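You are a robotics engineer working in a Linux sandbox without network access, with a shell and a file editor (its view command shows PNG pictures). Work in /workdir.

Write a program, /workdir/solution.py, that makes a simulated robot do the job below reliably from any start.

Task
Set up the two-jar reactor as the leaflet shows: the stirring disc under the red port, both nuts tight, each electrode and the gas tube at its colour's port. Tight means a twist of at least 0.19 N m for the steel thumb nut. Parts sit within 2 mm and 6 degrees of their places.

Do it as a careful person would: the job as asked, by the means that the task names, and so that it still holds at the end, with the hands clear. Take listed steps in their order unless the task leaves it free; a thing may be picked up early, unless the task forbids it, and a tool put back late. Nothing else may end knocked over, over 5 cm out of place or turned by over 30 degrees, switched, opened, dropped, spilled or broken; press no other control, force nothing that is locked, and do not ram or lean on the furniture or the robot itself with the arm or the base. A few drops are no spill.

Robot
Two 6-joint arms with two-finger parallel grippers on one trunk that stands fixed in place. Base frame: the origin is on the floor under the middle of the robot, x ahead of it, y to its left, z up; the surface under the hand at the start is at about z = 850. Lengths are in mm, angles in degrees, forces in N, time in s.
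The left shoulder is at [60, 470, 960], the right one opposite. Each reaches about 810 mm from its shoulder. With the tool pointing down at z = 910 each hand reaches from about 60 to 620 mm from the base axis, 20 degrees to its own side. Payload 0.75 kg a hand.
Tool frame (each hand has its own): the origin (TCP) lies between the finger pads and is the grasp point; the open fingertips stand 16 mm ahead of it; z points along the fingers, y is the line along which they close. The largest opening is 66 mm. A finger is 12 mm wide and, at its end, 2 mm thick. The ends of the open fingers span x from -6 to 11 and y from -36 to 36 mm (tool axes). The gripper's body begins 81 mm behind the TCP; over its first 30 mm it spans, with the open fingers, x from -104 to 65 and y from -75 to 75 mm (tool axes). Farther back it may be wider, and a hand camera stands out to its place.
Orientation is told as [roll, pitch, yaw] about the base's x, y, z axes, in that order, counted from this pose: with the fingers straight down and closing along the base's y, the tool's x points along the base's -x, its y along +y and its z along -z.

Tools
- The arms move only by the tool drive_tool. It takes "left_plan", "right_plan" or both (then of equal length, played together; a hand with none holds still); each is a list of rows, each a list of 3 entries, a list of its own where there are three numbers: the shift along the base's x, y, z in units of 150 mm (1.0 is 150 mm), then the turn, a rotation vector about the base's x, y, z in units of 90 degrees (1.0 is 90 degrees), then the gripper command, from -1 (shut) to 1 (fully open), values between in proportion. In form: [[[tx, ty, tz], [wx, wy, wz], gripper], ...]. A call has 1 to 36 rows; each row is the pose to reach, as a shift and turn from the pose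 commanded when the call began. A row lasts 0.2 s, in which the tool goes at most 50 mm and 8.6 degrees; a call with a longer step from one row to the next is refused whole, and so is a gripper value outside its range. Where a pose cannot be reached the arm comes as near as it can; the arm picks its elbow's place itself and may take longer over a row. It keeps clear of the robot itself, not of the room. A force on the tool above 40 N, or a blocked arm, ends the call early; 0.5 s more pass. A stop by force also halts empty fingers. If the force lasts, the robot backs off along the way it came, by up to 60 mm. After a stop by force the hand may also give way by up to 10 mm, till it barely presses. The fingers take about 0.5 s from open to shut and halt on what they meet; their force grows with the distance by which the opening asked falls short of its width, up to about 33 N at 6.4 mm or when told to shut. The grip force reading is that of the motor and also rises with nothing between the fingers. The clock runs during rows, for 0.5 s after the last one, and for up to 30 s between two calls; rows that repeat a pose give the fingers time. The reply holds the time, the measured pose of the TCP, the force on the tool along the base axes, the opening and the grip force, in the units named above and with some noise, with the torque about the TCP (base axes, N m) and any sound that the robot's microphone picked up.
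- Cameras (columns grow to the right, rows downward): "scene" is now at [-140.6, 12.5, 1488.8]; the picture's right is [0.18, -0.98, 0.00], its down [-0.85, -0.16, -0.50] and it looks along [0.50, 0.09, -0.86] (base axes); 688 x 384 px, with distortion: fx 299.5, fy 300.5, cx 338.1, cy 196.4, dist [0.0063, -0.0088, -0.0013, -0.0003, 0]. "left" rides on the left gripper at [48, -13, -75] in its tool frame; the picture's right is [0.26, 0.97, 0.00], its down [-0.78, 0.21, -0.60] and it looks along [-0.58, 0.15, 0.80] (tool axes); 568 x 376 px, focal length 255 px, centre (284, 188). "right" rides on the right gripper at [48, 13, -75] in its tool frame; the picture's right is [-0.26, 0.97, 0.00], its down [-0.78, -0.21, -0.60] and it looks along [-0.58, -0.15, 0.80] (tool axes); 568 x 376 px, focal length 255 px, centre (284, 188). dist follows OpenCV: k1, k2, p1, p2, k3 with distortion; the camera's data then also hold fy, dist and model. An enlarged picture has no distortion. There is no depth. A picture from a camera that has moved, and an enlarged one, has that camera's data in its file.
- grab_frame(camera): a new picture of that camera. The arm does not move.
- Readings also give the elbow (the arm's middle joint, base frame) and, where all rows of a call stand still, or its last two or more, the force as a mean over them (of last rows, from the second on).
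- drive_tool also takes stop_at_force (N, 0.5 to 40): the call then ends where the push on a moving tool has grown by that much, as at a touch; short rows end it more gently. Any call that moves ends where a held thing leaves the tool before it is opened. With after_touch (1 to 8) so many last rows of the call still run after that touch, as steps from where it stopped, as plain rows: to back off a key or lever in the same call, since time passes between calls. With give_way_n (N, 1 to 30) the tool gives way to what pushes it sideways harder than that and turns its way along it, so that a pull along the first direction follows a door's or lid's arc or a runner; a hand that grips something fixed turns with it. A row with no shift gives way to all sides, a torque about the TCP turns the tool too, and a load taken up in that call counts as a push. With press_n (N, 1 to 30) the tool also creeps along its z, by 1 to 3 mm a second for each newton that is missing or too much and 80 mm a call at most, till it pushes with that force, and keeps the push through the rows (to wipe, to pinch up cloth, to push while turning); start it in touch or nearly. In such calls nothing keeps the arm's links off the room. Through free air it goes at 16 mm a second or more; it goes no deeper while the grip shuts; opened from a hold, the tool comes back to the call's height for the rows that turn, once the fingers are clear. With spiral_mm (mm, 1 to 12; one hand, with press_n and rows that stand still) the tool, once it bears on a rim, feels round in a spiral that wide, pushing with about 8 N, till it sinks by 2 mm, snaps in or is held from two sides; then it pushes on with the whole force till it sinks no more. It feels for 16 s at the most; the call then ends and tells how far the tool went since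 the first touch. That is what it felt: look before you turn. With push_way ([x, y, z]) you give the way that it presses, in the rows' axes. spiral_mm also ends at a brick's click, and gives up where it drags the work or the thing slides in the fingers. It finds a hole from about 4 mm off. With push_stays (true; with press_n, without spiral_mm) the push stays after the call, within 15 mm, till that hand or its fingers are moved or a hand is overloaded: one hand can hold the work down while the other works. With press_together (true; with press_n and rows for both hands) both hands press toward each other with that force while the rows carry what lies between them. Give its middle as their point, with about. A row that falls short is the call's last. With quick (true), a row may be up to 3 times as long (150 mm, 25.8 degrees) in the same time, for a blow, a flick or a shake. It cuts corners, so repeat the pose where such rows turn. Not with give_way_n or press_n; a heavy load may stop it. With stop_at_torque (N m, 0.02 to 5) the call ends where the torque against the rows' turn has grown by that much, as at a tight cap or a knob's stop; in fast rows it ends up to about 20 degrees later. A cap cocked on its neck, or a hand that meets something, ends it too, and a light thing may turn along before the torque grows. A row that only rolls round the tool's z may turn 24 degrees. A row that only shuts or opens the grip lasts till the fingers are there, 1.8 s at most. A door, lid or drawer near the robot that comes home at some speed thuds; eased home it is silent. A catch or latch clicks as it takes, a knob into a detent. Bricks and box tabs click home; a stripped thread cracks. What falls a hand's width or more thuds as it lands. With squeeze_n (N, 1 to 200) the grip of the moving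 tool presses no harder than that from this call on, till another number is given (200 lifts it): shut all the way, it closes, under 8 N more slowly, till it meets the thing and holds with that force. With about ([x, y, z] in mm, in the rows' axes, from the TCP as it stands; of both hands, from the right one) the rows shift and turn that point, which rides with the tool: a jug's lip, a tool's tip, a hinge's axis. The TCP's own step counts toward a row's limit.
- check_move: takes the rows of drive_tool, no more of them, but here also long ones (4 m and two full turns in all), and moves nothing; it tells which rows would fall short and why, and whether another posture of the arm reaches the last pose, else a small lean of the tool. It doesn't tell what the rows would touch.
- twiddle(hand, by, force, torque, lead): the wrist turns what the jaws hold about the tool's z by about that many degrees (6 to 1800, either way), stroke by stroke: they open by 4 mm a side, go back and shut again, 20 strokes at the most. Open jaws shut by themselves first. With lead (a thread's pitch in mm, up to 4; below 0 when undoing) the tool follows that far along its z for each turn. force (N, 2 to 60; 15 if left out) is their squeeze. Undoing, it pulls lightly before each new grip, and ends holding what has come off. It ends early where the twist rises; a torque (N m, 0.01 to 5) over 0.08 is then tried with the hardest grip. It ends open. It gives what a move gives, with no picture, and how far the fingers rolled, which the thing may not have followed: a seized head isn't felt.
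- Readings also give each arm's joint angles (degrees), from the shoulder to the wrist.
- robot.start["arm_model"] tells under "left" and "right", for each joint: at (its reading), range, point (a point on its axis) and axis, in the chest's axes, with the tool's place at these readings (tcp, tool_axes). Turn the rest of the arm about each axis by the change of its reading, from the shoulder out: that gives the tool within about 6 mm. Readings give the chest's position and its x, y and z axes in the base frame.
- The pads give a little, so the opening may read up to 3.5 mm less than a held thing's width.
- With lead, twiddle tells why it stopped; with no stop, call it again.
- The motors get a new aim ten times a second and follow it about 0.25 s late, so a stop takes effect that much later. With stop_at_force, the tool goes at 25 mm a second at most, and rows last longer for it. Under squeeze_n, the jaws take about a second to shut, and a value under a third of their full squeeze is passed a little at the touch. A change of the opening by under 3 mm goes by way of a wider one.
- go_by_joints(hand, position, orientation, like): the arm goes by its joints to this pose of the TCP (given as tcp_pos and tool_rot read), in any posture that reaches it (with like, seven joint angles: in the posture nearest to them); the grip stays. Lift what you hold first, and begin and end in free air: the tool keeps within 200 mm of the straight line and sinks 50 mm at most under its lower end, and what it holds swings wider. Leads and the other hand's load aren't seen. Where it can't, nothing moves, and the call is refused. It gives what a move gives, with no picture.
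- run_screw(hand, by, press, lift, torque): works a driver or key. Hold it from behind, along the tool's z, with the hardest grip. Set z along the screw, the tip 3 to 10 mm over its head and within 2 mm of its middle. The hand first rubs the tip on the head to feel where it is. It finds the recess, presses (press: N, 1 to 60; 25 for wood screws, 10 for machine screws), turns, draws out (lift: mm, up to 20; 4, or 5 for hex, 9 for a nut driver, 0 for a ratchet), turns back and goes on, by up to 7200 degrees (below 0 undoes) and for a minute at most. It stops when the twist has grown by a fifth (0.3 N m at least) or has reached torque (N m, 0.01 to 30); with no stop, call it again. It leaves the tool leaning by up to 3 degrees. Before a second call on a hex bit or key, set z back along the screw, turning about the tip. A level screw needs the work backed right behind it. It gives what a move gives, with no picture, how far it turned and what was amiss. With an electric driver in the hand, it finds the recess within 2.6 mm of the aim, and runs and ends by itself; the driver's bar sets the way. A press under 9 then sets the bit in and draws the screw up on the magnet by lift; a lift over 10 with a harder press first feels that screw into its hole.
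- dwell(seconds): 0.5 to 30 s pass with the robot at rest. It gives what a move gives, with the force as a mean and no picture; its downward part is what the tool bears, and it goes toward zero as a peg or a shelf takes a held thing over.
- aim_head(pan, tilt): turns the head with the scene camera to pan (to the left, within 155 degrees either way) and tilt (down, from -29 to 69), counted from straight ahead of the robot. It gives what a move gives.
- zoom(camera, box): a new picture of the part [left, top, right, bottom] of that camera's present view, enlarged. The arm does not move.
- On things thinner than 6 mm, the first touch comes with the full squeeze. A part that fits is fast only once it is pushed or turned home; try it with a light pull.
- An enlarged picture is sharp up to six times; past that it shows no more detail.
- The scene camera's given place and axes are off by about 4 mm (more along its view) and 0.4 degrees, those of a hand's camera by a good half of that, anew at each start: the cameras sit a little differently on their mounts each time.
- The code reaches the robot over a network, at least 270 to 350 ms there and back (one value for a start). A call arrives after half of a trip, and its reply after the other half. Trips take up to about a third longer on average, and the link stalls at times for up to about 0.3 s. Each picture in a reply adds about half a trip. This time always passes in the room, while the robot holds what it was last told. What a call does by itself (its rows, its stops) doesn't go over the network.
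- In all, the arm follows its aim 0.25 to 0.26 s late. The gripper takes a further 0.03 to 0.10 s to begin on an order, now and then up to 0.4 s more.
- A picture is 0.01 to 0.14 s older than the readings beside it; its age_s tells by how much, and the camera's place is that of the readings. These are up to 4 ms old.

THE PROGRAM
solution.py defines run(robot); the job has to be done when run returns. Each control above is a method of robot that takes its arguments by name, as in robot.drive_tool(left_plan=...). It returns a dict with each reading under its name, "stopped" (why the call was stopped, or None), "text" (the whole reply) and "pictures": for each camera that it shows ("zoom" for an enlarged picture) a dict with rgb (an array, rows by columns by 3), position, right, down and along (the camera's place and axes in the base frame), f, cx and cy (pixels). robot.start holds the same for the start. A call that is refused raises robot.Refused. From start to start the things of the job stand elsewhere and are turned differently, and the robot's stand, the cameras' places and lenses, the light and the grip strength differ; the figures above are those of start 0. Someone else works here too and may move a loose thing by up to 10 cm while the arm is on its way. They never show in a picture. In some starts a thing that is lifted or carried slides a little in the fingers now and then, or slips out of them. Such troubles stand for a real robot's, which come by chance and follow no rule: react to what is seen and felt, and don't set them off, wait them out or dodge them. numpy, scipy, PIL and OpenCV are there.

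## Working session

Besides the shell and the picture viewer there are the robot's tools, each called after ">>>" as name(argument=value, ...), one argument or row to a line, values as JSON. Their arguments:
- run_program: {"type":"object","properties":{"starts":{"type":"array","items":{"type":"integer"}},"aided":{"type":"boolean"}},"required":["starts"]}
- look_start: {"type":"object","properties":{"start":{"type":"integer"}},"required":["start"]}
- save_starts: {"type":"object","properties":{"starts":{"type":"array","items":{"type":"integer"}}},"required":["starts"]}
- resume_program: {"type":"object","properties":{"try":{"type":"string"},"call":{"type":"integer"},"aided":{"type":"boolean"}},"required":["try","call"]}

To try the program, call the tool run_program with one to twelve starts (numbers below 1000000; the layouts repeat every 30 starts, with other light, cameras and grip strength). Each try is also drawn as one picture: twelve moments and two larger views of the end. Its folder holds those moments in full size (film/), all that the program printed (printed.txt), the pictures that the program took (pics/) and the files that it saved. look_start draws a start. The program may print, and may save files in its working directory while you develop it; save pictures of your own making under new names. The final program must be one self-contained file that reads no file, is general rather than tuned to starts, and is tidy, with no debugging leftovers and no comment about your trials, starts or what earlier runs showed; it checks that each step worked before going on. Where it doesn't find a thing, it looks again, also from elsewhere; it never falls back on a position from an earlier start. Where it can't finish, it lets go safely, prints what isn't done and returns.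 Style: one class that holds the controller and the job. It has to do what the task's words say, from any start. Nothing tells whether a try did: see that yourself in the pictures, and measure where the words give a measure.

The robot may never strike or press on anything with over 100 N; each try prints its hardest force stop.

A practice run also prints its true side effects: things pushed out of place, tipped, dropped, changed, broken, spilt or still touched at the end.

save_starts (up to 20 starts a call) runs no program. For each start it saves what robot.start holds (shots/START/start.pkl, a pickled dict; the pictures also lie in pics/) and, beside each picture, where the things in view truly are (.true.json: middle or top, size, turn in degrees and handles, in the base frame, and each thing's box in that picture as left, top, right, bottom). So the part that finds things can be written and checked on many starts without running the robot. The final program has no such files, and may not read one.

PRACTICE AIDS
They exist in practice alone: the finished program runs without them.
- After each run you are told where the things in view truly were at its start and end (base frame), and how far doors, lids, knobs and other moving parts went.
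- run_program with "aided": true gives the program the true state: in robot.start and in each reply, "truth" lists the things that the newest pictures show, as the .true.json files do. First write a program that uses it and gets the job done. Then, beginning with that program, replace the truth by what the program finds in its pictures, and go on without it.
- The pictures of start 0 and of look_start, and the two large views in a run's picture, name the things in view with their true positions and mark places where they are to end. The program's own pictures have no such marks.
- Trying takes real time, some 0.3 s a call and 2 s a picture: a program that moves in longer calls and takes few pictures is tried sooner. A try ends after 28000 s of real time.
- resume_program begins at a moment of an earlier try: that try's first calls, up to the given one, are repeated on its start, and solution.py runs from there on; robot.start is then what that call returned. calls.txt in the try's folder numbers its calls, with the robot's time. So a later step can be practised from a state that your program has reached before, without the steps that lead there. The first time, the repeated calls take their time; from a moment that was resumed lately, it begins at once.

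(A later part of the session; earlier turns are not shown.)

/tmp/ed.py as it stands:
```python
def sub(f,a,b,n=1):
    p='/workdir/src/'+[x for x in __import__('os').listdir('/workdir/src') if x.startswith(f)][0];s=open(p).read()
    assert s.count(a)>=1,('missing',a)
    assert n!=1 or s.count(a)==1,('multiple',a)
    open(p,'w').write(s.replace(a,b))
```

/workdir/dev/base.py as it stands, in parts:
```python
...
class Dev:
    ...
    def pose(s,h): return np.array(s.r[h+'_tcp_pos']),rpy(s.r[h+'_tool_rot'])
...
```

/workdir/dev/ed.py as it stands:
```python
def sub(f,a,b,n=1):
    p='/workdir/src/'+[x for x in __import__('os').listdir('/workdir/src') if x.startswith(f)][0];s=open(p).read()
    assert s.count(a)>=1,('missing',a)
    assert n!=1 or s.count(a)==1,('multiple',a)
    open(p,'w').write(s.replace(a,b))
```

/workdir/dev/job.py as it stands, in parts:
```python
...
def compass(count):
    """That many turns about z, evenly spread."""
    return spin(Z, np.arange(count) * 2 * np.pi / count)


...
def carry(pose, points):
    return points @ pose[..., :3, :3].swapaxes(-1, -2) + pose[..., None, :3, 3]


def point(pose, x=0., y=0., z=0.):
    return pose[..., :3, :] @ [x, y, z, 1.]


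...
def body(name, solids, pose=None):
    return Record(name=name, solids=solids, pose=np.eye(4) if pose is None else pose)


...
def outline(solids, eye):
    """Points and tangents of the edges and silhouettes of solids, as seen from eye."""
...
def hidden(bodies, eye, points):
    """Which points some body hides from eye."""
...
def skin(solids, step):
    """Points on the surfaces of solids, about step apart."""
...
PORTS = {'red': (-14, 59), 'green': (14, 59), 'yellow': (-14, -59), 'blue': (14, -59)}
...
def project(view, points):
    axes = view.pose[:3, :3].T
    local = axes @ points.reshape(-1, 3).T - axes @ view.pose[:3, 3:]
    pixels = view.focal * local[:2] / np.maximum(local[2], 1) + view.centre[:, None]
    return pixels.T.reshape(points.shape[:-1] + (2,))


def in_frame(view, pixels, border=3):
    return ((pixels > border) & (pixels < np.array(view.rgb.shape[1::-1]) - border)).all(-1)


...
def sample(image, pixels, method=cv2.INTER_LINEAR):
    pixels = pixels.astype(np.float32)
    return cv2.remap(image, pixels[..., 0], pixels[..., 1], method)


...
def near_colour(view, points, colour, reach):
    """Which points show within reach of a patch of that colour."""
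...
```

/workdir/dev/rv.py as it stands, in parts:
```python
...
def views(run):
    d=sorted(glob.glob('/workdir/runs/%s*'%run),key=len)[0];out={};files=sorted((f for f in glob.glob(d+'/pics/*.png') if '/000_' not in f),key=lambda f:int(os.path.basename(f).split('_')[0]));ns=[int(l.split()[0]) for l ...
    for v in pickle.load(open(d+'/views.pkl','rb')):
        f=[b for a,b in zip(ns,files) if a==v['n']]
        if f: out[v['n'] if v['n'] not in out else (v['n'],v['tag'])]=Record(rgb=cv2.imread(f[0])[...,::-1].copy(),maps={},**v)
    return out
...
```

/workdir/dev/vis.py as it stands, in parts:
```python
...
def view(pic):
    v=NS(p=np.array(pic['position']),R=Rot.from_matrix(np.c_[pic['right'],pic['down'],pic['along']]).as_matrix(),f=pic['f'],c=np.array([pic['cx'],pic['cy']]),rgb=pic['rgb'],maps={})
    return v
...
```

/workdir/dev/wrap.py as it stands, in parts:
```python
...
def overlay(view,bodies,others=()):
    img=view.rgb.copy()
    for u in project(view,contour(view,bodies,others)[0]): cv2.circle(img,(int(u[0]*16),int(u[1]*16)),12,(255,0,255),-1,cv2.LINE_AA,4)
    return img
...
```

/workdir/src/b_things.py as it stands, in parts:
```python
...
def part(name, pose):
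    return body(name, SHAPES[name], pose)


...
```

```bash
cd /workdir/dev; cat rv.py; ls ../runs/041_start51 | head -20; ls ../keep/042_start86 | head; cat > t_cap.py <<'E'
import sys,glob,os,pickle
from wrap import *
import rv
def share(view,thing,colour):
    cap=body('cap',thing.solids[-2:-1],thing.pose)
    points=carry(thing.pose,skin(cap.solids,1.2));eye=view.pose[:3,3]
    shown=in_frame(view,project(view,points))&~hidden([thing,*view.covers],eye,points)
    return near_colour(view,points[shown],colour,0).mean(),shown.sum()
for r in sorted(glob.glob('../runs/04[012]_start*')):
    r=os.path.basename(r)
    try: V=rv.views(r)
    except Exception as e: print(r,e);continue
    out=[]
    for v in V:
        if v.tag[:5]=='sits_' and v.tag[5:] in PORTS:
            n,T=v.bodies[0];s,c=share(v,part(n,T),n);out.append('%d %s %.2f/%d'%(v.n,n,s,c))
    print(r,*out,sep=' | ')
E
timeout 500 python3 t_cap.py
```

```text
from wrap import *
import glob
def views(run):
    d=sorted(glob.glob('/workdir/runs/%s*'%run),key=len)[0];out={};files=sorted((f for f in glob.glob(d+'/pics/*.png') if '/000_' not in f),key=lambda f:int(os.path.basename(f).split('_')[0]));ns=[int(l.split()[0]) for l in open(d+'/calls.log') if l.split()[2] in('zoom','grab_frame')]
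    for v in pickle.load(open(d+'/views.pkl','rb')):
        f=[b for a,b in zip(ns,files) if a==v['n']]
        if f: out[v['n'] if v['n'] not in out else (v['n'],v['tag'])]=Record(rgb=cv2.imread(f[0])[...,::-1].copy(),maps={},**v)
    return out
def tri(obs):
    A=np.zeros((3,3));b=np.zeros(3)
    for v,uv in obs:
        d=unit(v.pose[:3,:3]@np.r_[(np.array(uv)-v.centre)/v.focal,1]);M=np.eye(3)-np.outer(d,d);A+=M;b+=M@v.pose[:3,3]
    return np.linalg.solve(A,b)
calls.log
calls.txt
ck111.pkl
ck142.pkl
ck180.pkl
ck214.pkl
ck249.pkl
ck281.pkl
ck319.pkl
ck370.pkl
ck474.pkl
ck502.pkl
ck619.pkl
ck658.pkl
ck692.pkl
ck743.pkl
ck782.pkl
ck824.pkl
ck869.pkl
ck89.pkl
calls.log
calls.txt
ck1004.pkl
ck1033.pkl
ck1121.pkl
ck186.pkl
ck208.pkl
ck271.pkl
ck321.pkl
ck543.pklTraceback (most recent call last):
  File "/workdir/dev/t_cap.py", line 15, in <module>
    if v.tag[:5]=='sits_' and v.tag[5:] in PORTS:
       ^^^^^
AttributeError: 'int' object has no attribute 'tag'
```

```bash
cd /workdir/dev; sed -i 's/for v in V:/for v in V.values():/' t_cap.py; timeout 550 python3 t_cap.py
```

```text
040_start22
040_start25
040_start40
040_start43
041_start51 | 769 green 0.72/570 | 811 red 0.89/570 | 858 blue 0.69/724 | 894 yellow 0.82/576
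041_start52 | 935 green 0.70/570 | 1002 red 0.86/587 | 1052 blue 0.79/735 | 1120 yellow 0.82/586
041_start54 | 755 green 0.46/566 | 811 red 0.93/577 | 861 blue 0.72/717 | 900 yellow 0.83/569
041_start55 | 766 green 0.71/585 | 824 red 0.85/565 | 865 blue 0.82/703 | 900 yellow 0.78/589
041_start60 | 763 green 0.68/587 | 804 red 0.90/588 | 848 blue 0.73/716 | 929 yellow 0.86/570
041_start62
041_start63 | 831 green 0.71/587 | 865 red 0.85/587 | 913 blue 0.74/716 | 951 yellow 0.81/574
041_start65 | 786 green 0.66/573 | 878 red 0.91/590 | 927 blue 0.74/736 | 973 yellow 0.88/587
041_start67 | 796 green 0.68/586 | 841 red 0.93/576 | 888 blue 0.73/735 | 925 yellow 0.88/540
041_start70 | 935 green 0.72/570 | 975 red 0.83/570 | 1015 blue 0.78/737 | 1066 yellow 0.83/586
041_start73 | 848 green 0.60/574 | 929 red 0.90/576 | 986 blue 0.79/716 | 1057 yellow 0.84/587
041_start76 | 946 green 0.33/565 | 987 red 0.92/586 | 1035 blue 0.79/737 | 1081 yellow 0.86/586
042_start62 | 971 red 0.48/575 | 974 red 0.39/533 | 1028 yellow 0.48/574 | 1031 yellow 0.56/577
042_start76 | 970 green 0.72/588 | 1043 blue 0.44/736 | 1046 blue 0.66/606 | 1050 blue 0.57/717 | 1053 blue 0.47/716 | 1136 yellow 0.44/573 | 1139 yellow 0.64/540
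042_start81 | 1169 yellow 0.84/565
042_start86 | 959 green 0.45/564 | 982 red 0.62/564 | 1007 blue 0.62/709 | 1010 blue 0.67/714 | 1014 blue 0.61/648 | 1100 yellow 0.87/565
```

```bash
cd /workdir/dev; cat > t_cap2.py <<'E'
from wrap import *
import rv
L=[('042_start62',974),('042_start62',1031),('042_start76',1139),('042_start86',982),('042_start86',1014),('041_start76',946),('041_start54',755),('041_start51',811),('041_start51',858)]
ims=[]
for r,n in L:
    v=rv.views(r)[n];im=overlay(v,[part(*v.bodies[0])]);im=cv2.resize(im,(568,376));cv2.putText(im,'%s %d'%(r,n),(5,20),0,.6,(255,255,0),2);ims.append(im)
cv2.imwrite('../pics/m.png',np.vstack([np.hstack(ims[i:i+3]) for i in (0,3,6)])[...,::-1])
E
python3 t_cap2.py
```

```text
Traceback (most recent call last):
  File "/workdir/dev/t_cap2.py", line 6, in <module>
    v=rv.views(r)[n];im=overlay(v,[part(*v.bodies[0])]);im=cv2.resize(im,(568,376));cv2.putText(im,'%s %d'%(r,n),(5,20),0,.6,(255,255,0),2);ims.append(im)
                                   ~~~~^^^^^^^^^^^^^^
  File "/workdir/dev/job.py", line 527, in part
    return body(name, SHAPES[name], pose)
                      ~~~~~~^^^^^^
KeyError: 'stand'
```

View /workdir/pics/m.png

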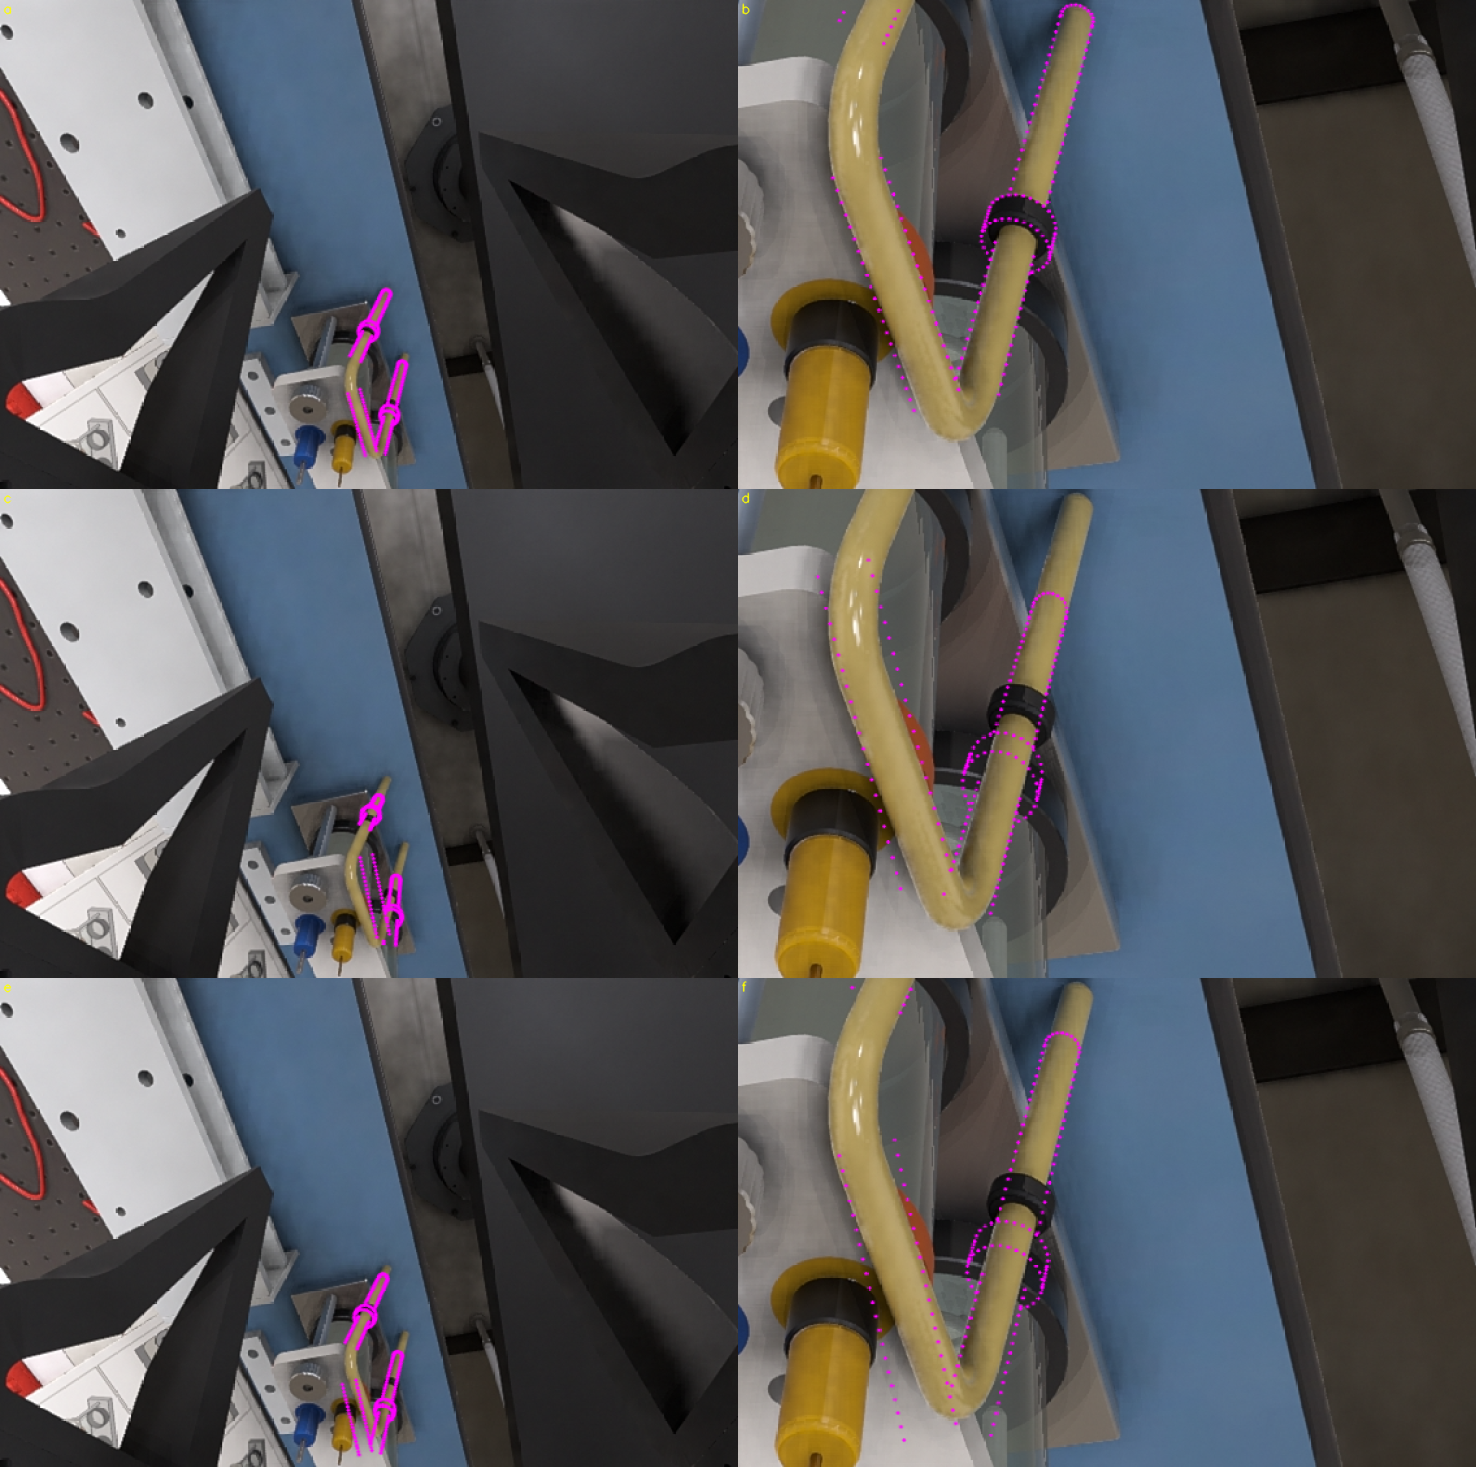

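```bash
cd /workdir/dev; sed -i "s/v=rv.views(r)\[n\]/v=[v for v in rv.views(r).values() if v.n==n and v.tag[:4]=='sits'][0]/" t_cap2.py; python3 t_cap2.py
```

```text
(no output)
```

View /workdir/pics/m.png

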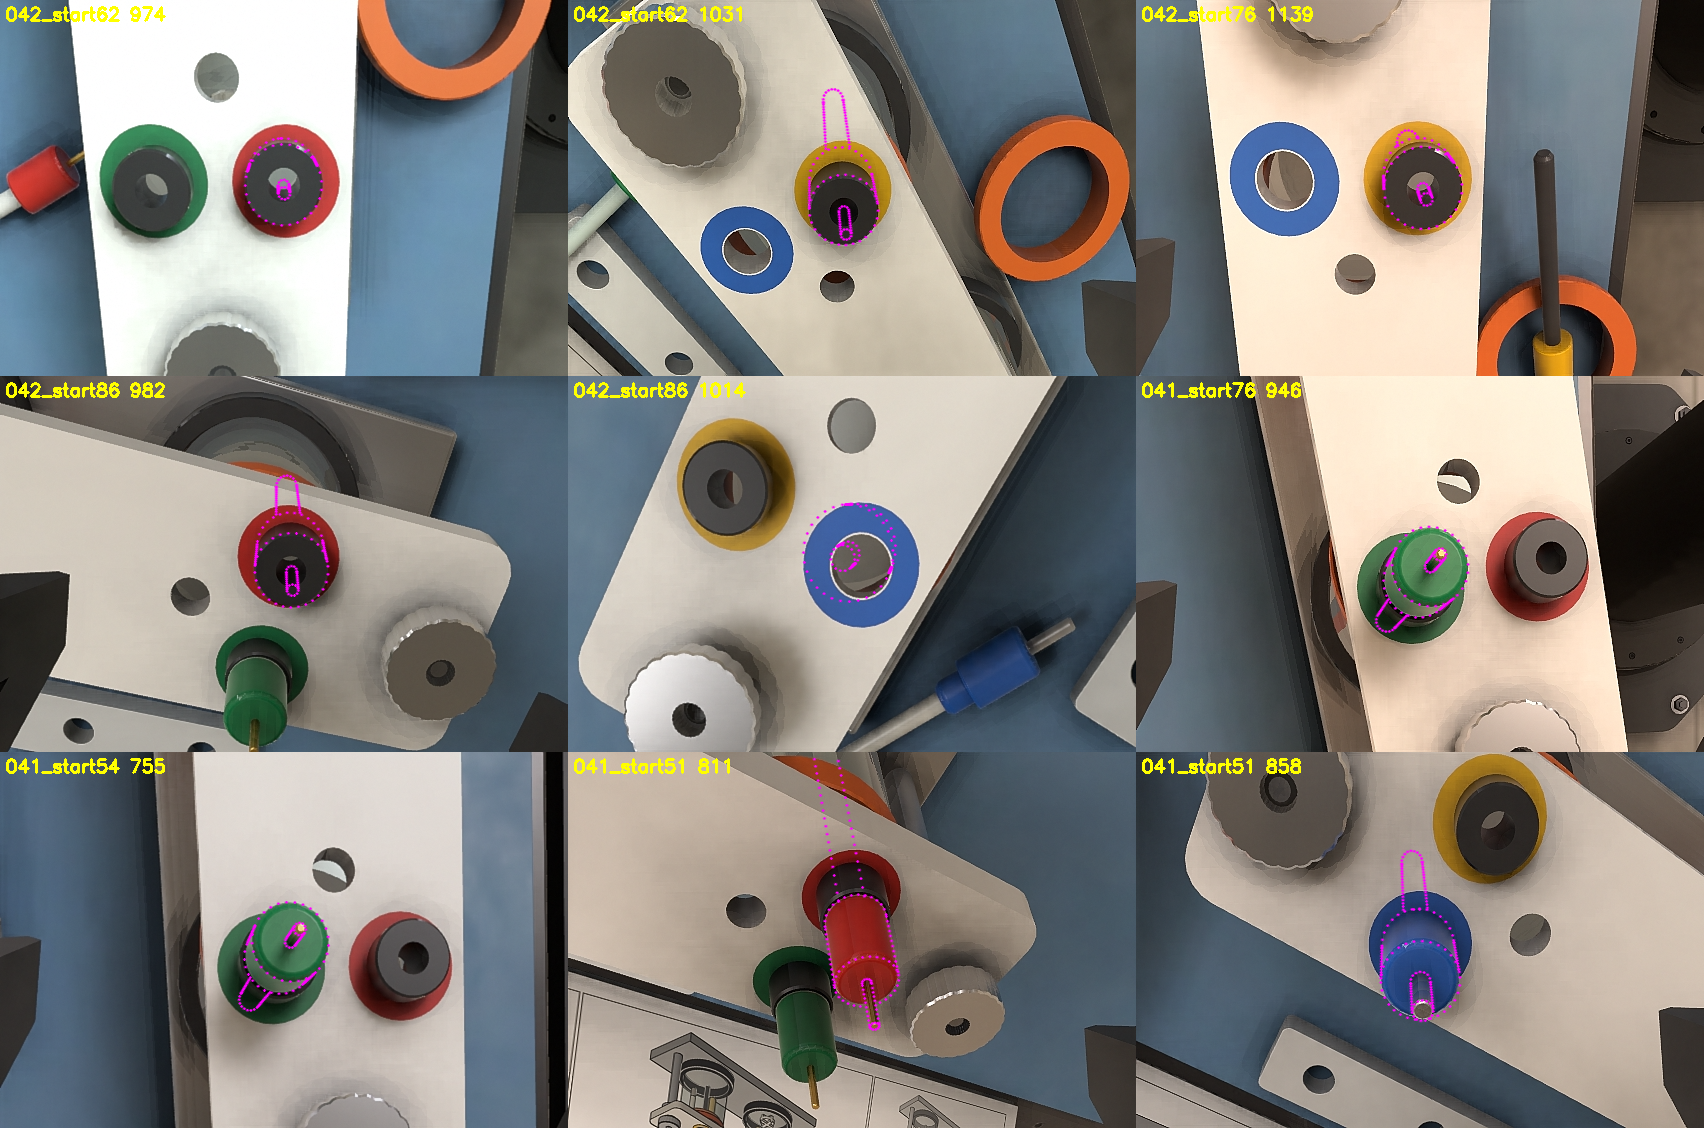

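```bash
cd /workdir/dev; cat > t_cap.py <<'E'
import sys,glob,os,pickle
from wrap import *
import rv
def share(view,thing,colour):
    o=[]
    for z in (72,81,90):
        p=carry(thing.pose,point(compass(12),3.5,0,z));o.append(near_colour(view,p,colour,0).mean())
    hsv=cv2.cvtColor(sample(view.rgb,project(view,carry(thing.pose,point(compass(12),3.5,0,72)))[None]),cv2.COLOR_RGB2HSV)[0]
    return o,np.median(hsv,0)
for r in sorted(glob.glob('../runs/04[12]_start*')):
    r=os.path.basename(r)
    V=rv.views(r)
    out=[]
    for v in V.values():
        if v.tag[:5]=='sits_' and v.tag[5:] in PORTS:
            n,T=v.bodies[0];s,c=share(v,part(n,T),n);out.append('%d %s %.1f %.1f %.1f %s'%(v.n,n[0],*s,c.astype(int)))
    print(r,*out,sep=' | ')
E
timeout 550 python3 t_cap.py
```

```text
041_start51 | 769 g 1.0 1.0 0.9 [ 68 139  69] | 811 r 1.0 1.0 0.9 [  2 207 142] | 858 b 0.8 0.8 0.8 [109 171 130] | 894 y 1.0 1.0 1.0 [ 20 199 196]
041_start52 | 935 g 1.0 1.0 0.9 [ 72 129 105] | 1002 r 1.0 1.0 0.9 [  1 194 188] | 1052 b 1.0 1.0 0.8 [111 161 108] | 1120 y 1.0 1.0 1.0 [ 21 208 208]
041_start54 | 755 g 1.0 0.9 0.9 [ 69 114 103] | 811 r 1.0 1.0 0.9 [  2 196 167] | 861 b 1.0 0.9 0.8 [111 148 141] | 900 y 1.0 1.0 1.0 [ 20 210 183]
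041_start55 | 766 g 1.0 1.0 0.9 [ 71 135  91] | 824 r 1.0 1.0 0.9 [  1 199 124] | 865 b 1.0 0.9 0.8 [110 187 142] | 900 y 1.0 1.0 1.0 [ 21 202 191]
041_start60 | 763 g 1.0 1.0 0.9 [ 68 136  62] | 804 r 1.0 1.0 0.9 [  2 201 120] | 848 b 1.0 0.9 0.8 [109 167 116] | 929 y 1.0 1.0 1.0 [ 21 210 160]
041_start62
041_start63 | 831 g 1.0 1.0 0.9 [ 69 145  74] | 865 r 1.0 1.0 0.9 [  2 202 142] | 913 b 0.8 1.0 0.8 [110 154 133] | 951 y 1.0 1.0 1.0 [ 21 205 197]
041_start65 | 786 g 1.0 0.9 0.9 [ 67 128 116] | 878 r 1.0 1.0 0.9 [  2 198 188] | 927 b 1.0 1.0 0.8 [110 157 162] | 973 y 1.0 1.0 1.0 [ 22 206 254]
041_start67 | 796 g 1.0 1.0 0.9 [ 69 133  84] | 841 r 1.0 1.0 0.9 [  2 200 121] | 888 b 1.0 1.0 0.8 [110 151  85] | 925 y 1.0 1.0 1.0 [ 20 218 134]
041_start70 | 935 g 1.0 1.0 0.9 [ 73 138  67] | 975 r 1.0 1.0 0.9 [  1 196 187] | 1015 b 1.0 1.0 0.8 [110 158  95] | 1066 y 1.0 1.0 1.0 [ 20 212 166]
041_start73 | 848 g 1.0 1.0 0.9 [ 70 135  75] | 929 r 1.0 1.0 1.0 [  1 189 141] | 986 b 1.0 1.0 0.8 [110 167 110] | 1057 y 1.0 1.0 1.0 [ 21 213 164]
041_start76 | 946 g 0.9 0.7 0.6 [ 62 110 110] | 987 r 1.0 1.0 0.9 [  2 202 167] | 1035 b 1.0 1.0 0.8 [110 156  90] | 1081 y 1.0 1.0 1.0 [ 21 217 205]
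042_start62 | 971 r 0.4 0.0 0.0 [ 2 77 62] | 974 r 0.0 0.0 0.0 [80 11 65] | 1028 y 0.3 0.0 0.0 [ 19 117  52] | 1031 y 0.2 0.0 0.0 [18 48 56]
042_start76 | 970 g 1.0 1.0 0.9 [ 69 145 111] | 1043 b 0.0 0.7 0.0 [12 62 78] | 1046 b 0.2 0.2 0.3 [ 15  58 145] | 1050 b 0.6 0.0 0.5 [109 158 154] | 1053 b 0.7 0.3 0.3 [109 162 159] | 1136 y 0.1 0.0 0.0 [14 95 61] | 1139 y 0.0 0.0 0.0 [12 56 64]
042_start81 | 1169 y 1.0 1.0 1.0 [ 21 225 164]
042_start86 | 959 g 1.0 0.9 0.9 [ 68 115  87] | 982 r 0.2 0.0 0.0 [ 8 46 41] | 1007 b 0.5 0.2 0.3 [ 66 174  99] | 1010 b 0.4 0.2 0.2 [ 25  33 117] | 1014 b 0.3 0.3 0.3 [ 19  35 100] | 1100 y 1.0 1.0 1.0 [ 21 222 154]
```

```bash
cd /workdir/dev; cp -r ../src ../src_bak8; cat > p1.py <<'E'
from ed import sub
sub('c','''def confirms(name, found):''','''def capless(view, thing):
    """Whether a rod's colour fails to show on its cap; from above, its port has a like outline."""
    if thing.name not in PORTS:
        return False
    points = np.vstack([point(compass(12), 3.5, 0, z) for z in (72, 81, 90)])
    return near_colour(view, carry(thing.pose, points), thing.name, 0).mean() < .55


def confirms(name, found):''')
sub('e','''            flat = found.score * found.count > FLAT_MATCH
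''','''            if thing.name in self.upset and capless(view, part(thing.name, found.pose)):
                continue
            flat = found.score * found.count > FLAT_MATCH
''')
E
python3 p1.py; for d in ../keep/039* ../runs/040* ../runs/041*; do echo "== $d: $(grep -a 'Mishap\|Stopped\|Not done\|cut off' $d/printed.txt | tr '\n' ' ' | cut -c1-400)"; done; cat /tmp/l81.txt | cut -c1-200 | head -120
```

```text
== ../keep/039_start20: 
== ../keep/039_start21: Mishap: the bushing is not seen in its place. 
== ../keep/039_start22: Mishap: the fingers missed the bushing. Mishap: the right arm was stopped on its way. Mishap: the nut has gone from under the hand. Mishap: the bushing is not where it was. Mishap: the bushing is not where it was. Mishap: the bushing is not where it was. Mishap: the right arm was stopped on its way. Mishap: the bushing is not where it was. Stopped: 5 attempts have failed. Not done: bushing, green,
== ../keep/039_start23: Mishap: the nut is not where it was. Mishap: the disc slipped out of the fingers. 
== ../keep/039_start24: Mishap: the nut does not get tight. Mishap: the bushing is not where it was. Mishap: the bushing is not seen in the hand. Mishap: the bushing has gone from under the hand. 
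== ../keep/039_start25: Mishap: the lid is not where it was. Mishap: the jar has gone from under the hand. Mishap: the lid slipped out of the fingers. Mishap: a lid is not found. Mishap: a lid is not found. Mishap: a lid is not found. Mishap: a lid is not found. Stopped: 5 attempts have failed. Not done: lid, nut, nut, bushing, bushing, bushing, green, red, blue, yellow, bridge 
== ../keep/039_start26: 
== ../keep/039_start27: Mishap: the lid is not where it was. Mishap: the jar has gone from under the hand. Mishap: the right arm was stopped on its way. Mishap: there is no way to take the lid. Mishap: there is no way to take the lid. Mishap: there is no way to take the lid. Mishap: there is no way to take the lid. Stopped: 5 attempts have failed. Not done: lid, nut, nut, bushing, bushing, bushing, green, red, blue, yell
== ../keep/039_start28: Mishap: the jar has gone from under the hand. 
== ../keep/039_start29: 
== ../keep/039_start40: Mishap: the nut has gone from under the hand. Mishap: the nut has gone from under the hand. Mishap: there is no way to take the nut. Mishap: there is no way to take the nut. Mishap: there is no way to take the nut. Mishap: there is no way to take the nut. Stopped: 5 attempts have failed. Not done: nut, bushing, bushing, bushing, green, red, blue, yellow, bridge 
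== ../keep/039_start43: Mishap: the fingers missed the nut. Mishap: the fingers missed the nut. Mishap: the fingers missed the nut. Mishap: there is no way to take the nut. Mishap: there is no way to take the nut. Mishap: there is no way to take the nut. Mishap: there is no way to take the nut. Mishap: there is no way to take the nut. Stopped: 5 attempts have failed. Not done: nut, bushing, bushing, bushing, green, red, 
== ../runs/040_start22: Mishap: the nut is not where it was. cut off at jar 
== ../runs/040_start25: cut off at jar 
== ../runs/040_start40: cut off at jar 
== ../runs/040_start43: cut off at jar 
== ../runs/041_start51: 
== ../runs/041_start52: Mishap: the lid does not sit right. 
== ../runs/041_start54: 
== ../runs/041_start55: Mishap: the bridge slipped out of the fingers. Mishap: there is no way to take the bridge. Mishap: there is no way to take the bridge. Mishap: there is no way to take the bridge. Mishap: there is no way to take the bridge. Stopped: 5 attempts have failed. Not done: bridge 
== ../runs/041_start60: Mishap: the bushing is not where it was. 
== ../runs/041_start62: Mishap: the fingers missed the nut. Mishap: the bushing is not where it was. Mishap: the fingers missed the nut. Mishap: the fingers missed the nut. Mishap: the fingers missed the nut. Mishap: the jar is not where it was. cut off at jar 
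== ../runs/041_start63: Mishap: the disc is not where it was. 
== ../runs/041_start65: 
== ../runs/041_start67: Mishap: the jar slipped out of the fingers. Mishap: the disc slipped out of the fingers. 
== ../runs/041_start70: 
== ../runs/041_start73: 
== ../runs/041_start76: Mishap: the fingers missed the nut on its stud. 
845 1507s DROP green [39.4 -38.3 144.2 0.4 2.8 35.1]
847 1510s trouble the green slipped out of the fingers
852 1520s stand sc 0.69 n 891 [0.4 -0.6 0.0 0.0 0.0 -0.1] sc 0.70 n 889 [0.3 -0.8 0.1 -0.0 0.1 -0.3] sc 0.74 n 623 [0.3 -0.3 0.1 -0.0 -0.1 -0.0]
852 1520s truth [('green', '[97.0 -20.0 16.0]', 86)]
858 1534s see_green sc 0.52 n 162 [4.0 -1.5 0.1 -0.4 -0.0 6.0] True [119.5 64.5 18.7 4.8 89.6 -85.3] 0.32
858 1534s truth [('reference electrode', '[97.0 -20.0 16.0]', 86, -76.0)]
858 1534s plan green left -110 47.97 [119.5 64.5 18.7 4.8 89.6 -85.3] [13.9 206.7 7.0 -80.0 -90.0 0.0] 0
865 1554s trouble the green is not where it was
867 1560s stand sc 0.70 n 891 [0.4 -0.6 0.0 0.0 0.0 -0.1] sc 0.70 n 889 [0.3 -0.8 0.1 -0.0 0.1 -0.3] sc 0.74 n 623 [0.3 -0.3 0.1 -0.0 -0.1 -0.0]
867 1560s truth [('green', '[97.0 -20.0 16.0]', 86)]
876 1572s truth [('reference electrode', '[97.0 -20.0 16.0]', 86, -76.0)]
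878 1587s truth [('reference electrode', '[97.0 -20.0 16.0]', 86, -76.0)]
880 1593s truth [('reference electrode', '[97.0 -20.0 16.0]', 86, -76.0)]
885 1603s see_green sc 0.51 n 159 [0.5 0.7 -0.5 0.4 -0.5 -0.5] True [132.0 84.5 -1.2 57.4 -3.5 -18.9] 
885 1603s truth [('reference electrode', '[97.0 -20.0 16.0]', 86, -76.0)]
885 1603s plan green left -60 7.91 [132.0 84.5 -1.2 57.4 -3.5 -18.9] [14.0 59.0 39.0 0.0 0.0 165.0] 0
889 1615s see_green sc 0.43 n 160 [5.7 -2.2 1.2 1.2 8.6 13.1] True [124.3 84.9 -0.5 56.7 5.2 -5.8] 
903 1641s grip [-1.1 0.6 -1.5 0.4 0.3 -0.1] 0.00
905 1644s trouble the fingers missed the green
907 1649s stand sc 0.70 n 891 [0.4 -0.6 0.0 0.0 0.0 -0.1] sc 0.71 n 889 [0.3 -0.8 0.1 -0.0 0.1 -0.3] sc 0.76 n 623 [0.4 -0.3 0.1 -0.0 -0.1 -0.0]
907 1649s truth [('green', '[97.0 -21.0 15.0]', 88)]
907 1649s plan red right 30 4.00 [94.6 -354.9 5.0 0.0 -0.0 -0.0] [-14.0 59.0 39.0 0.0 0.0 75.0] 0
910 1656s see_red sc 0.72 n 89 [-0.0 0.2 -0.1 0.1 -0.2 -0.0] True [94.7 -354.6 4.9 0.1 -0.2 -0.0] 0.34
913 1660s see_red sc 0.74 n 89 [0.0 -0.3 -0.1 0.1 -0.1 -0.0] True [94.8 -354.8 4.8 0.2 -0.3 -0.0] 0.34
917 1669s grip [-0.1 -0.2 -0.1 0.0 0.0 0.3] 12.10
919 1677s DROP red [53.6 -81.1 133.7 -2.2 9.9 82.3]
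921 1680s trouble the red slipped out of the fingers
926 1689s stand sc 0.70 n 892 [0.3 -0.6 0.0 0.0 0.0 -0.1] sc 0.71 n 890 [0.3 -0.8 0.1 -0.0 0.1 -0.3] sc 0.76 n 626 [0.4 -0.3 0.1 -0.0 -0.1 -0.0]
926 1689s truth [('red', '[46.0 -20.0 6.0]', 87)]
929 1702s see_red sc 0.75 n 162 [0.1 -0.7 -0.0 2.6 -0.3 1.3] True [42.5 -70.3 4.6 -0.8 87.4 84.4] 0.57
929 1702s truth [('working electrode', '[46.0 -20.0 6.0]', 87, 178.0)]
929 1702s trouble there is no way to take the red
931 1714s stand sc 0.69 n 891 [0.3 -0.6 0.0 0.0 0.0 -0.1] sc 0.70 n 889 [0.3 -0.8 0.1 -0.0 0.1 -0.3] sc 0.76 n 626 [0.4 -0.3 0.1 -0.0 -0.1 -0.0]
931 1714s truth [('red', '[46.0 -20.0 6.0]', 87)]
938 1726s see_red sc 0.67 n 124 [0.8 -1.8 1.4 2.8 0.9 2.3] True [175.4 -205.9 -1.8 -39.0 -4.5 103.5] 
938 1726s truth [('working electrode', '[46.0 -20.0 6.0]', 87, 178.0)]
938 1726s plan red right -45 11.68 [175.4 -205.9 -1.8 -39.0 -4.5 103.5] [-14.0 59.0 39.0 0.0 0.0 -165.0] 0
944 1740s trouble the red is not where it was
946 1745s stand sc 0.70 n 891 [0.3 -0.6 0.0 0.0 0.0 -0.1] sc 0.70 n 890 [0.3 -0.8 0.1 -0.0 0.1 -0.3] sc 0.76 n 626 [0.4 -0.3 0.1 -0.0 -0.1 -0.0]
946 1745s truth [('red', '[46.0 -20.0 6.0]', 87)]
946 1745s plan blue right 5 0.24 [95.8 -295.0 6.9 -0.0 -0.2 -0.0] [14.0 -59.0 32.0 0.0 0.0 45.0] 0
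949 1748s see_blue sc 0.77 n 105 [-0.2 0.1 -0.1 -0.0 -0.1 -0.0] True [95.7 -294.9 6.9 -0.0 -0.3 -0.0] 0.45
952 1752s see_blue sc 0.79 n 116 [-0.0 -0.1 0.1 0.0 -0.2 0.0] True [95.8 -295.0 7.0 -0.0 -0.5 -0.0] 0.45
959 1766s grip [-0.3 0.1 -1.3 0.1 0.2 -0.0] 14.70
961 1773s DROP blue [53.3 -128.6 147.5 0.4 0.3 32.9]
963 1776s trouble the blue slipped out of the fingers
968 1785s stand sc 0.69 n 891 [0.3 -0.6 0.0 0.0 0.0 -0.1] sc 0.70 n 889 [0.3 -0.8 0.1 -0.0 0.1 -0.3] sc 0.76 n 630 [0.4 -0.3 0.1 -0.0 -0.1 -0.0]
968 1785s truth [('blue', '[89.0 -126.0 7.0]', 86)]
971 1794s see_blue sc 0.74 n 198 [1.2 1.2 0.1 0.3 -2.4 -0.4] True [38.1 -132.1 4.9 -1.4 87.6 6.2] 0.39
971 1794s truth [('gas tube', '[89.0 -126.0 7.0]', 86, -79.0)]
971 1794s trouble there is no way to take the blue
973 1803s stand sc 0.70 n 891 [0.3 -0.6 0.0 0.0 0.0 -0.1] sc 0.71 n 891 [0.3 -0.9 0.1 -0.0 0.1 -0.3] sc 0.75 n 630 [0.4 -0.3 0.1 -0.0 -0.1 -0.0]
973 1803s truth [('blue', '[89.0 -126.0 7.0]', 86)]
976 1813s see_blue sc 0.77 n 203 [1.2 -0.7 0.1 0.3 -2.4 -0.8] True [38.0 -131.7 4.9 -1.5 87.5 5.7] 0.40
976 1813s truth [('gas tube', '[89.0 -126.0 7.0]', 86, -79.0)]
976 1813s trouble there is no way to take the blue
978 1822s stand sc 0.69 n 892 [0.3 -0.6 0.0 0.0 0.0 -0.1] sc 0.69 n 890 [0.3 -0.9 0.1 -0.0 0.1 -0.3] sc 0.75 n 630 [0.4 -0.3 0.1 -0.0 -0.1 -0.0]
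978 1822s truth [('blue', '[89.0 -126.0 7.0]', 86)]
978 1822s plan yellow right 5 0.23 [95.9 -234.8 5.0 0.1 -0.0 -0.0] [-14.0 -59.0 39.0 0.0 0.0 60.0] 0
981 1827s see_yellow sc 0.75 n 105 [-0.5 0.1 0.0 -0.0 -0.1 -0.0] True [95.5 -234.8 5.0 0.0 -0.1 -0.0] 0.30
984 1830s see_yellow sc 0.79 n 105 [-0.3 -0.0 0.1 -0.0 0.0 -0.0] True [95.2 -234.8 5.1 -0.0 -0.1 -0.0] 0.30
988 1839s grip [0.1 0.4 -0.8 -0.1 -0.2 0.1] 12.60
990 1844s DROP yellow [94.3 -225.6 146.8 0.0 -0.0 2.3]
992 1847s trouble the yellow slipped out of the fingers
997 1855s stand sc 0.69 n 891 [0.3 -0.6 0.0 0.0 0.0 -0.1] sc 0.71 n 889 [0.3 -0.8 0.1 -0.0 0.1 -0.3] sc 0.75 n 633 [0.4 -0.2 0.1 -0.0 -0.1 -0.0]
997 1855s truth [('yellow', '[86.0 -180.0 83.0]', 87)]
1000 1865s see_yellow sc 0.65 n 142 [-2.3 0.0 0.0 1.2 0.3 -2.5] True [95.9 -230.0 83.1 0.3 88.7 101.8] 0.61
1000 1865s truth [('counter electrode', '[86.0 -180.0 83.0]', 87, -151.0)]
1000 1865s plan yellow right -70 10.56 [95.9 -230.0 83.1 0.3 88.7 101.8] [-14.0 -59.0 39.0 0.0 0.0 -165.0] 0
1003 1869s see_yellow sc 0.65 n 148 [0.0 -0.5 -0.1 -2.4 -0.5 0.1] True [96.0 -230.5 85.2 178.0 88.9 -80.4] 0.61
1006 1873s see_yellow sc 0.55 n 161 [-0.1 -0.6 -0.2 -0.3 -0.0 0.1] True [96.0 -231.1 85.3 176.6 88.6 -81.7] 0.61
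1013 1887s grip [1.4 -0.5 0.0 0.1 -0.2 0.6] 12.30
1018 1903s held sc 0.66 n 125 [-0.1 0.1 -0.6 1.1 -4.7 -0.0] sc 0.74 n 124 [0.5 0.4 -1.4 1.0 -4.6 -0.0]
1032 1920s held sc 0.69 n 124 [0.1 0.1 0.2 -0.4 0.3 -0.1] sc 0.70 n 124 [0.0 0.0 0.3 -0.3 0.3 -0.1]
1047 1938s held sc 0.75 n 125 [0.0 0.0 0.1 -0.2 0.0 -0.0] sc 0.77 n 125 [0.1 0.0 0.0 -0.2 0.1 -0.0]
1061 1953s held sc 0.73 n 125 [0.1 0.0 -0.1 -0.1 0.0 -0.0] sc 0.74 n 125 [0.3 0.2 -0.3 -0.1 0.2 -0.0]
1072 1965s held sc 0.75 n 125 [0.1 0.1 -0.1 -0.1 0.0 -0.0] sc 0.75 n 125 [0.2 0.1 -0.2 -0.1 0.1 -0.0]
1087 1983s held sc 0.77 n 124 [0.1 0.0 -0.1 -0.0 0.0 -0.0] sc 0.73 n 124 [0.5 0.2 -0.4 -0.1 0.2 0.0]
1101 1999s held sc 0.77 n 124 [0.1 0.1 -0.1 -0.0 0.1 0.0] sc 0.75 n 124 [0.3 0.2 -0.3 -0.1 0.2 0.0]
1114 2014s held sc 0.75 n 124 [0.1 0.1 -0.1 -0.0 0.1 0.0] sc 0.77 n 124 [0.3 0.2 -0.3 -0.0 0.2 0.0]
1128 2030s held sc 0.71 n 124 [0.1 0.1 -0.1 -0.1 0.1 -0.0] sc 0.76 n 124 [0.4 0.2 -0.4 -0.1 0.2 0.0]
1139 2042s held sc 0.74 n 124 [0.3 0.1 -0.2 0.0 0.1 0.0] sc 0.76 n 125 [0.6 0.2 -0.6 -0.0 0.3 0.0]
1148 2054s held sc 0.74 n 125 [0.2 0.1 -0.2 -0.1 0.1 -0.0] sc 0.72 n 125 [0.4 0.2 -0.5 -0.1 0.2 0.0]
1169 2086s sits_yellow sc 0.78 n 104 [-0.0 -0.2 -0.1 0.3 -0.7 -0.0]
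1169 2086s truth [('yellow', '[-14.0 -60.0 90.0]', 0)]
1169 2086s plan bridge right 20 2.12 [36.9 -265.1 15.1 -0.2 -0.1 0.4] [0.0 0.0 40.0 0.0 0.0 0.0] 0
1172 2092s see_bridge sc 0.76 n 92 [-0.0 0.6 -0.0 0.0 -0.2 -0.3] True [37.2 -264.5 15.1 -0.2 -0.3 0.1] 0.48
1175 2098s see_bridge sc 0.65 n 85 [-0.4 -0.3 -0.0 0.0 0.2 -0.9] True [36.6 -264.8 15.0 -0.1 -0.2 -0.9] 0.48
1179 2106s grip [0.6 0.4 -0.5 0.3 -0.2 0.2] 6.70
1181 2112s DROP bridge [18.9 -165.2 166.5 -1.4 0.2 -0.4]
1183 2115s trouble the bridge slipped out of the fingers
1189 2125s stand sc 0.70 n 874 [0.4 -0.6 0.0 0.0 0.0 -0.1] sc 0.71 n 873 [0.3 -0.8 0.1 -0.0 0.1 -0.3] sc 0.73 n 633 [0.4 -0.3 0.1 -0.0 -0.1 -0.0]
1189 2125s truth [('bridge', '[22.0 -153.0 117.0]', 23)]
1198 2134s truth [('salt bridge', '[22.0 -153.0 117.0]', 23, -90.0)]
1205 2149s truth [('salt bridge', '[22.0 -153.0 117.0]', 23, -90.0)]
1215 2165s truth [('salt bridge', '[22.0 -153.0 117.0]', 23, -90.0)]
1223 2179s truth [('salt bridge', '[22.0 -153.0 117.0]', 23, -90.0)]
1230 2196s truth [('salt bridge', '[22.0 -153.0 117.0]', 23, -90.0)]
1236 2205s truth [('salt bridge', '[22.0 -153.0 117.0]', 23, -90.0)]
1236 2205s trouble a bridge is not found
1238 2215s stand sc 0.70 n 874 [0.4 -0.6 0.0 0.0 0.0 -0.1] sc 0.71 n 874 [0.3 -0.8 0.1 -0.0 0.1 -0.3] sc 0.73 n 633 [0.4 -0.3 0.1 -0.0 -0.1 -0.0]
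1238 2215s truth [('bridge', '[22.0 -153.0 117.0]', 23)]
1244 2225s truth [('salt bridge', '[22.0 -153.0 117.0]', 23, -90.0)]
1251 2239s truth [('salt bridge', '[22.0 -153.0 117.0]', 23, -90.0)]
1254 2250s see_bridge sc 0.63 n 248 [-1.2 1.6 -0.1 2.6 -4.5 -1.9] True [-83.1 -235.4 3.4 -61.4 84.8 28.7] 0.46
1254 2250s truth [('salt bridge', '[-82.0 -176.0 -1.0]', 83, -2.0)]
1254 2250s plan bridge right 60 15.23 [-83.1 -235.4 3.4 -61.4 84.8 28.7] [0.0 0.0 40.0 0.0 0.0 0.0] 0
1257 2259s see_bridge sc 0.48 n 305 [4.4 -0.0 -0.2 2.1 -1.8 -0.7] True [-79.3 -235.2 1.1 -54.0 82.2 35.3] 0.46
1260 2263s see_bridge sc 0.62 n 223 [-2.9 0.7 -0.2 1.8 2.3 0.3] True [-82.1 -234.4 -0.9 -31.8 82.5 57.7] 0.46
1264 2272s grip [0.1 0.4 -0.8 0.2 -0.3 -0.1] 0.20
1266 2274s trouble the fingers missed the bridge
1268 2280s stand sc 0.69 n 874 [0.4 -0.6 0.0 0.0 0.0 -0.1] sc 0.70 n 874 [0.3 -0.9 0.1 -0.0 0.1 -0.4] sc 0.75 n 633 [0.4 -0.3 0.1 -0.0 -0.1 -0.0]
1268 2280s truth [('bridge', '[-82.0 -176.0 -1.0]', 83)]
```

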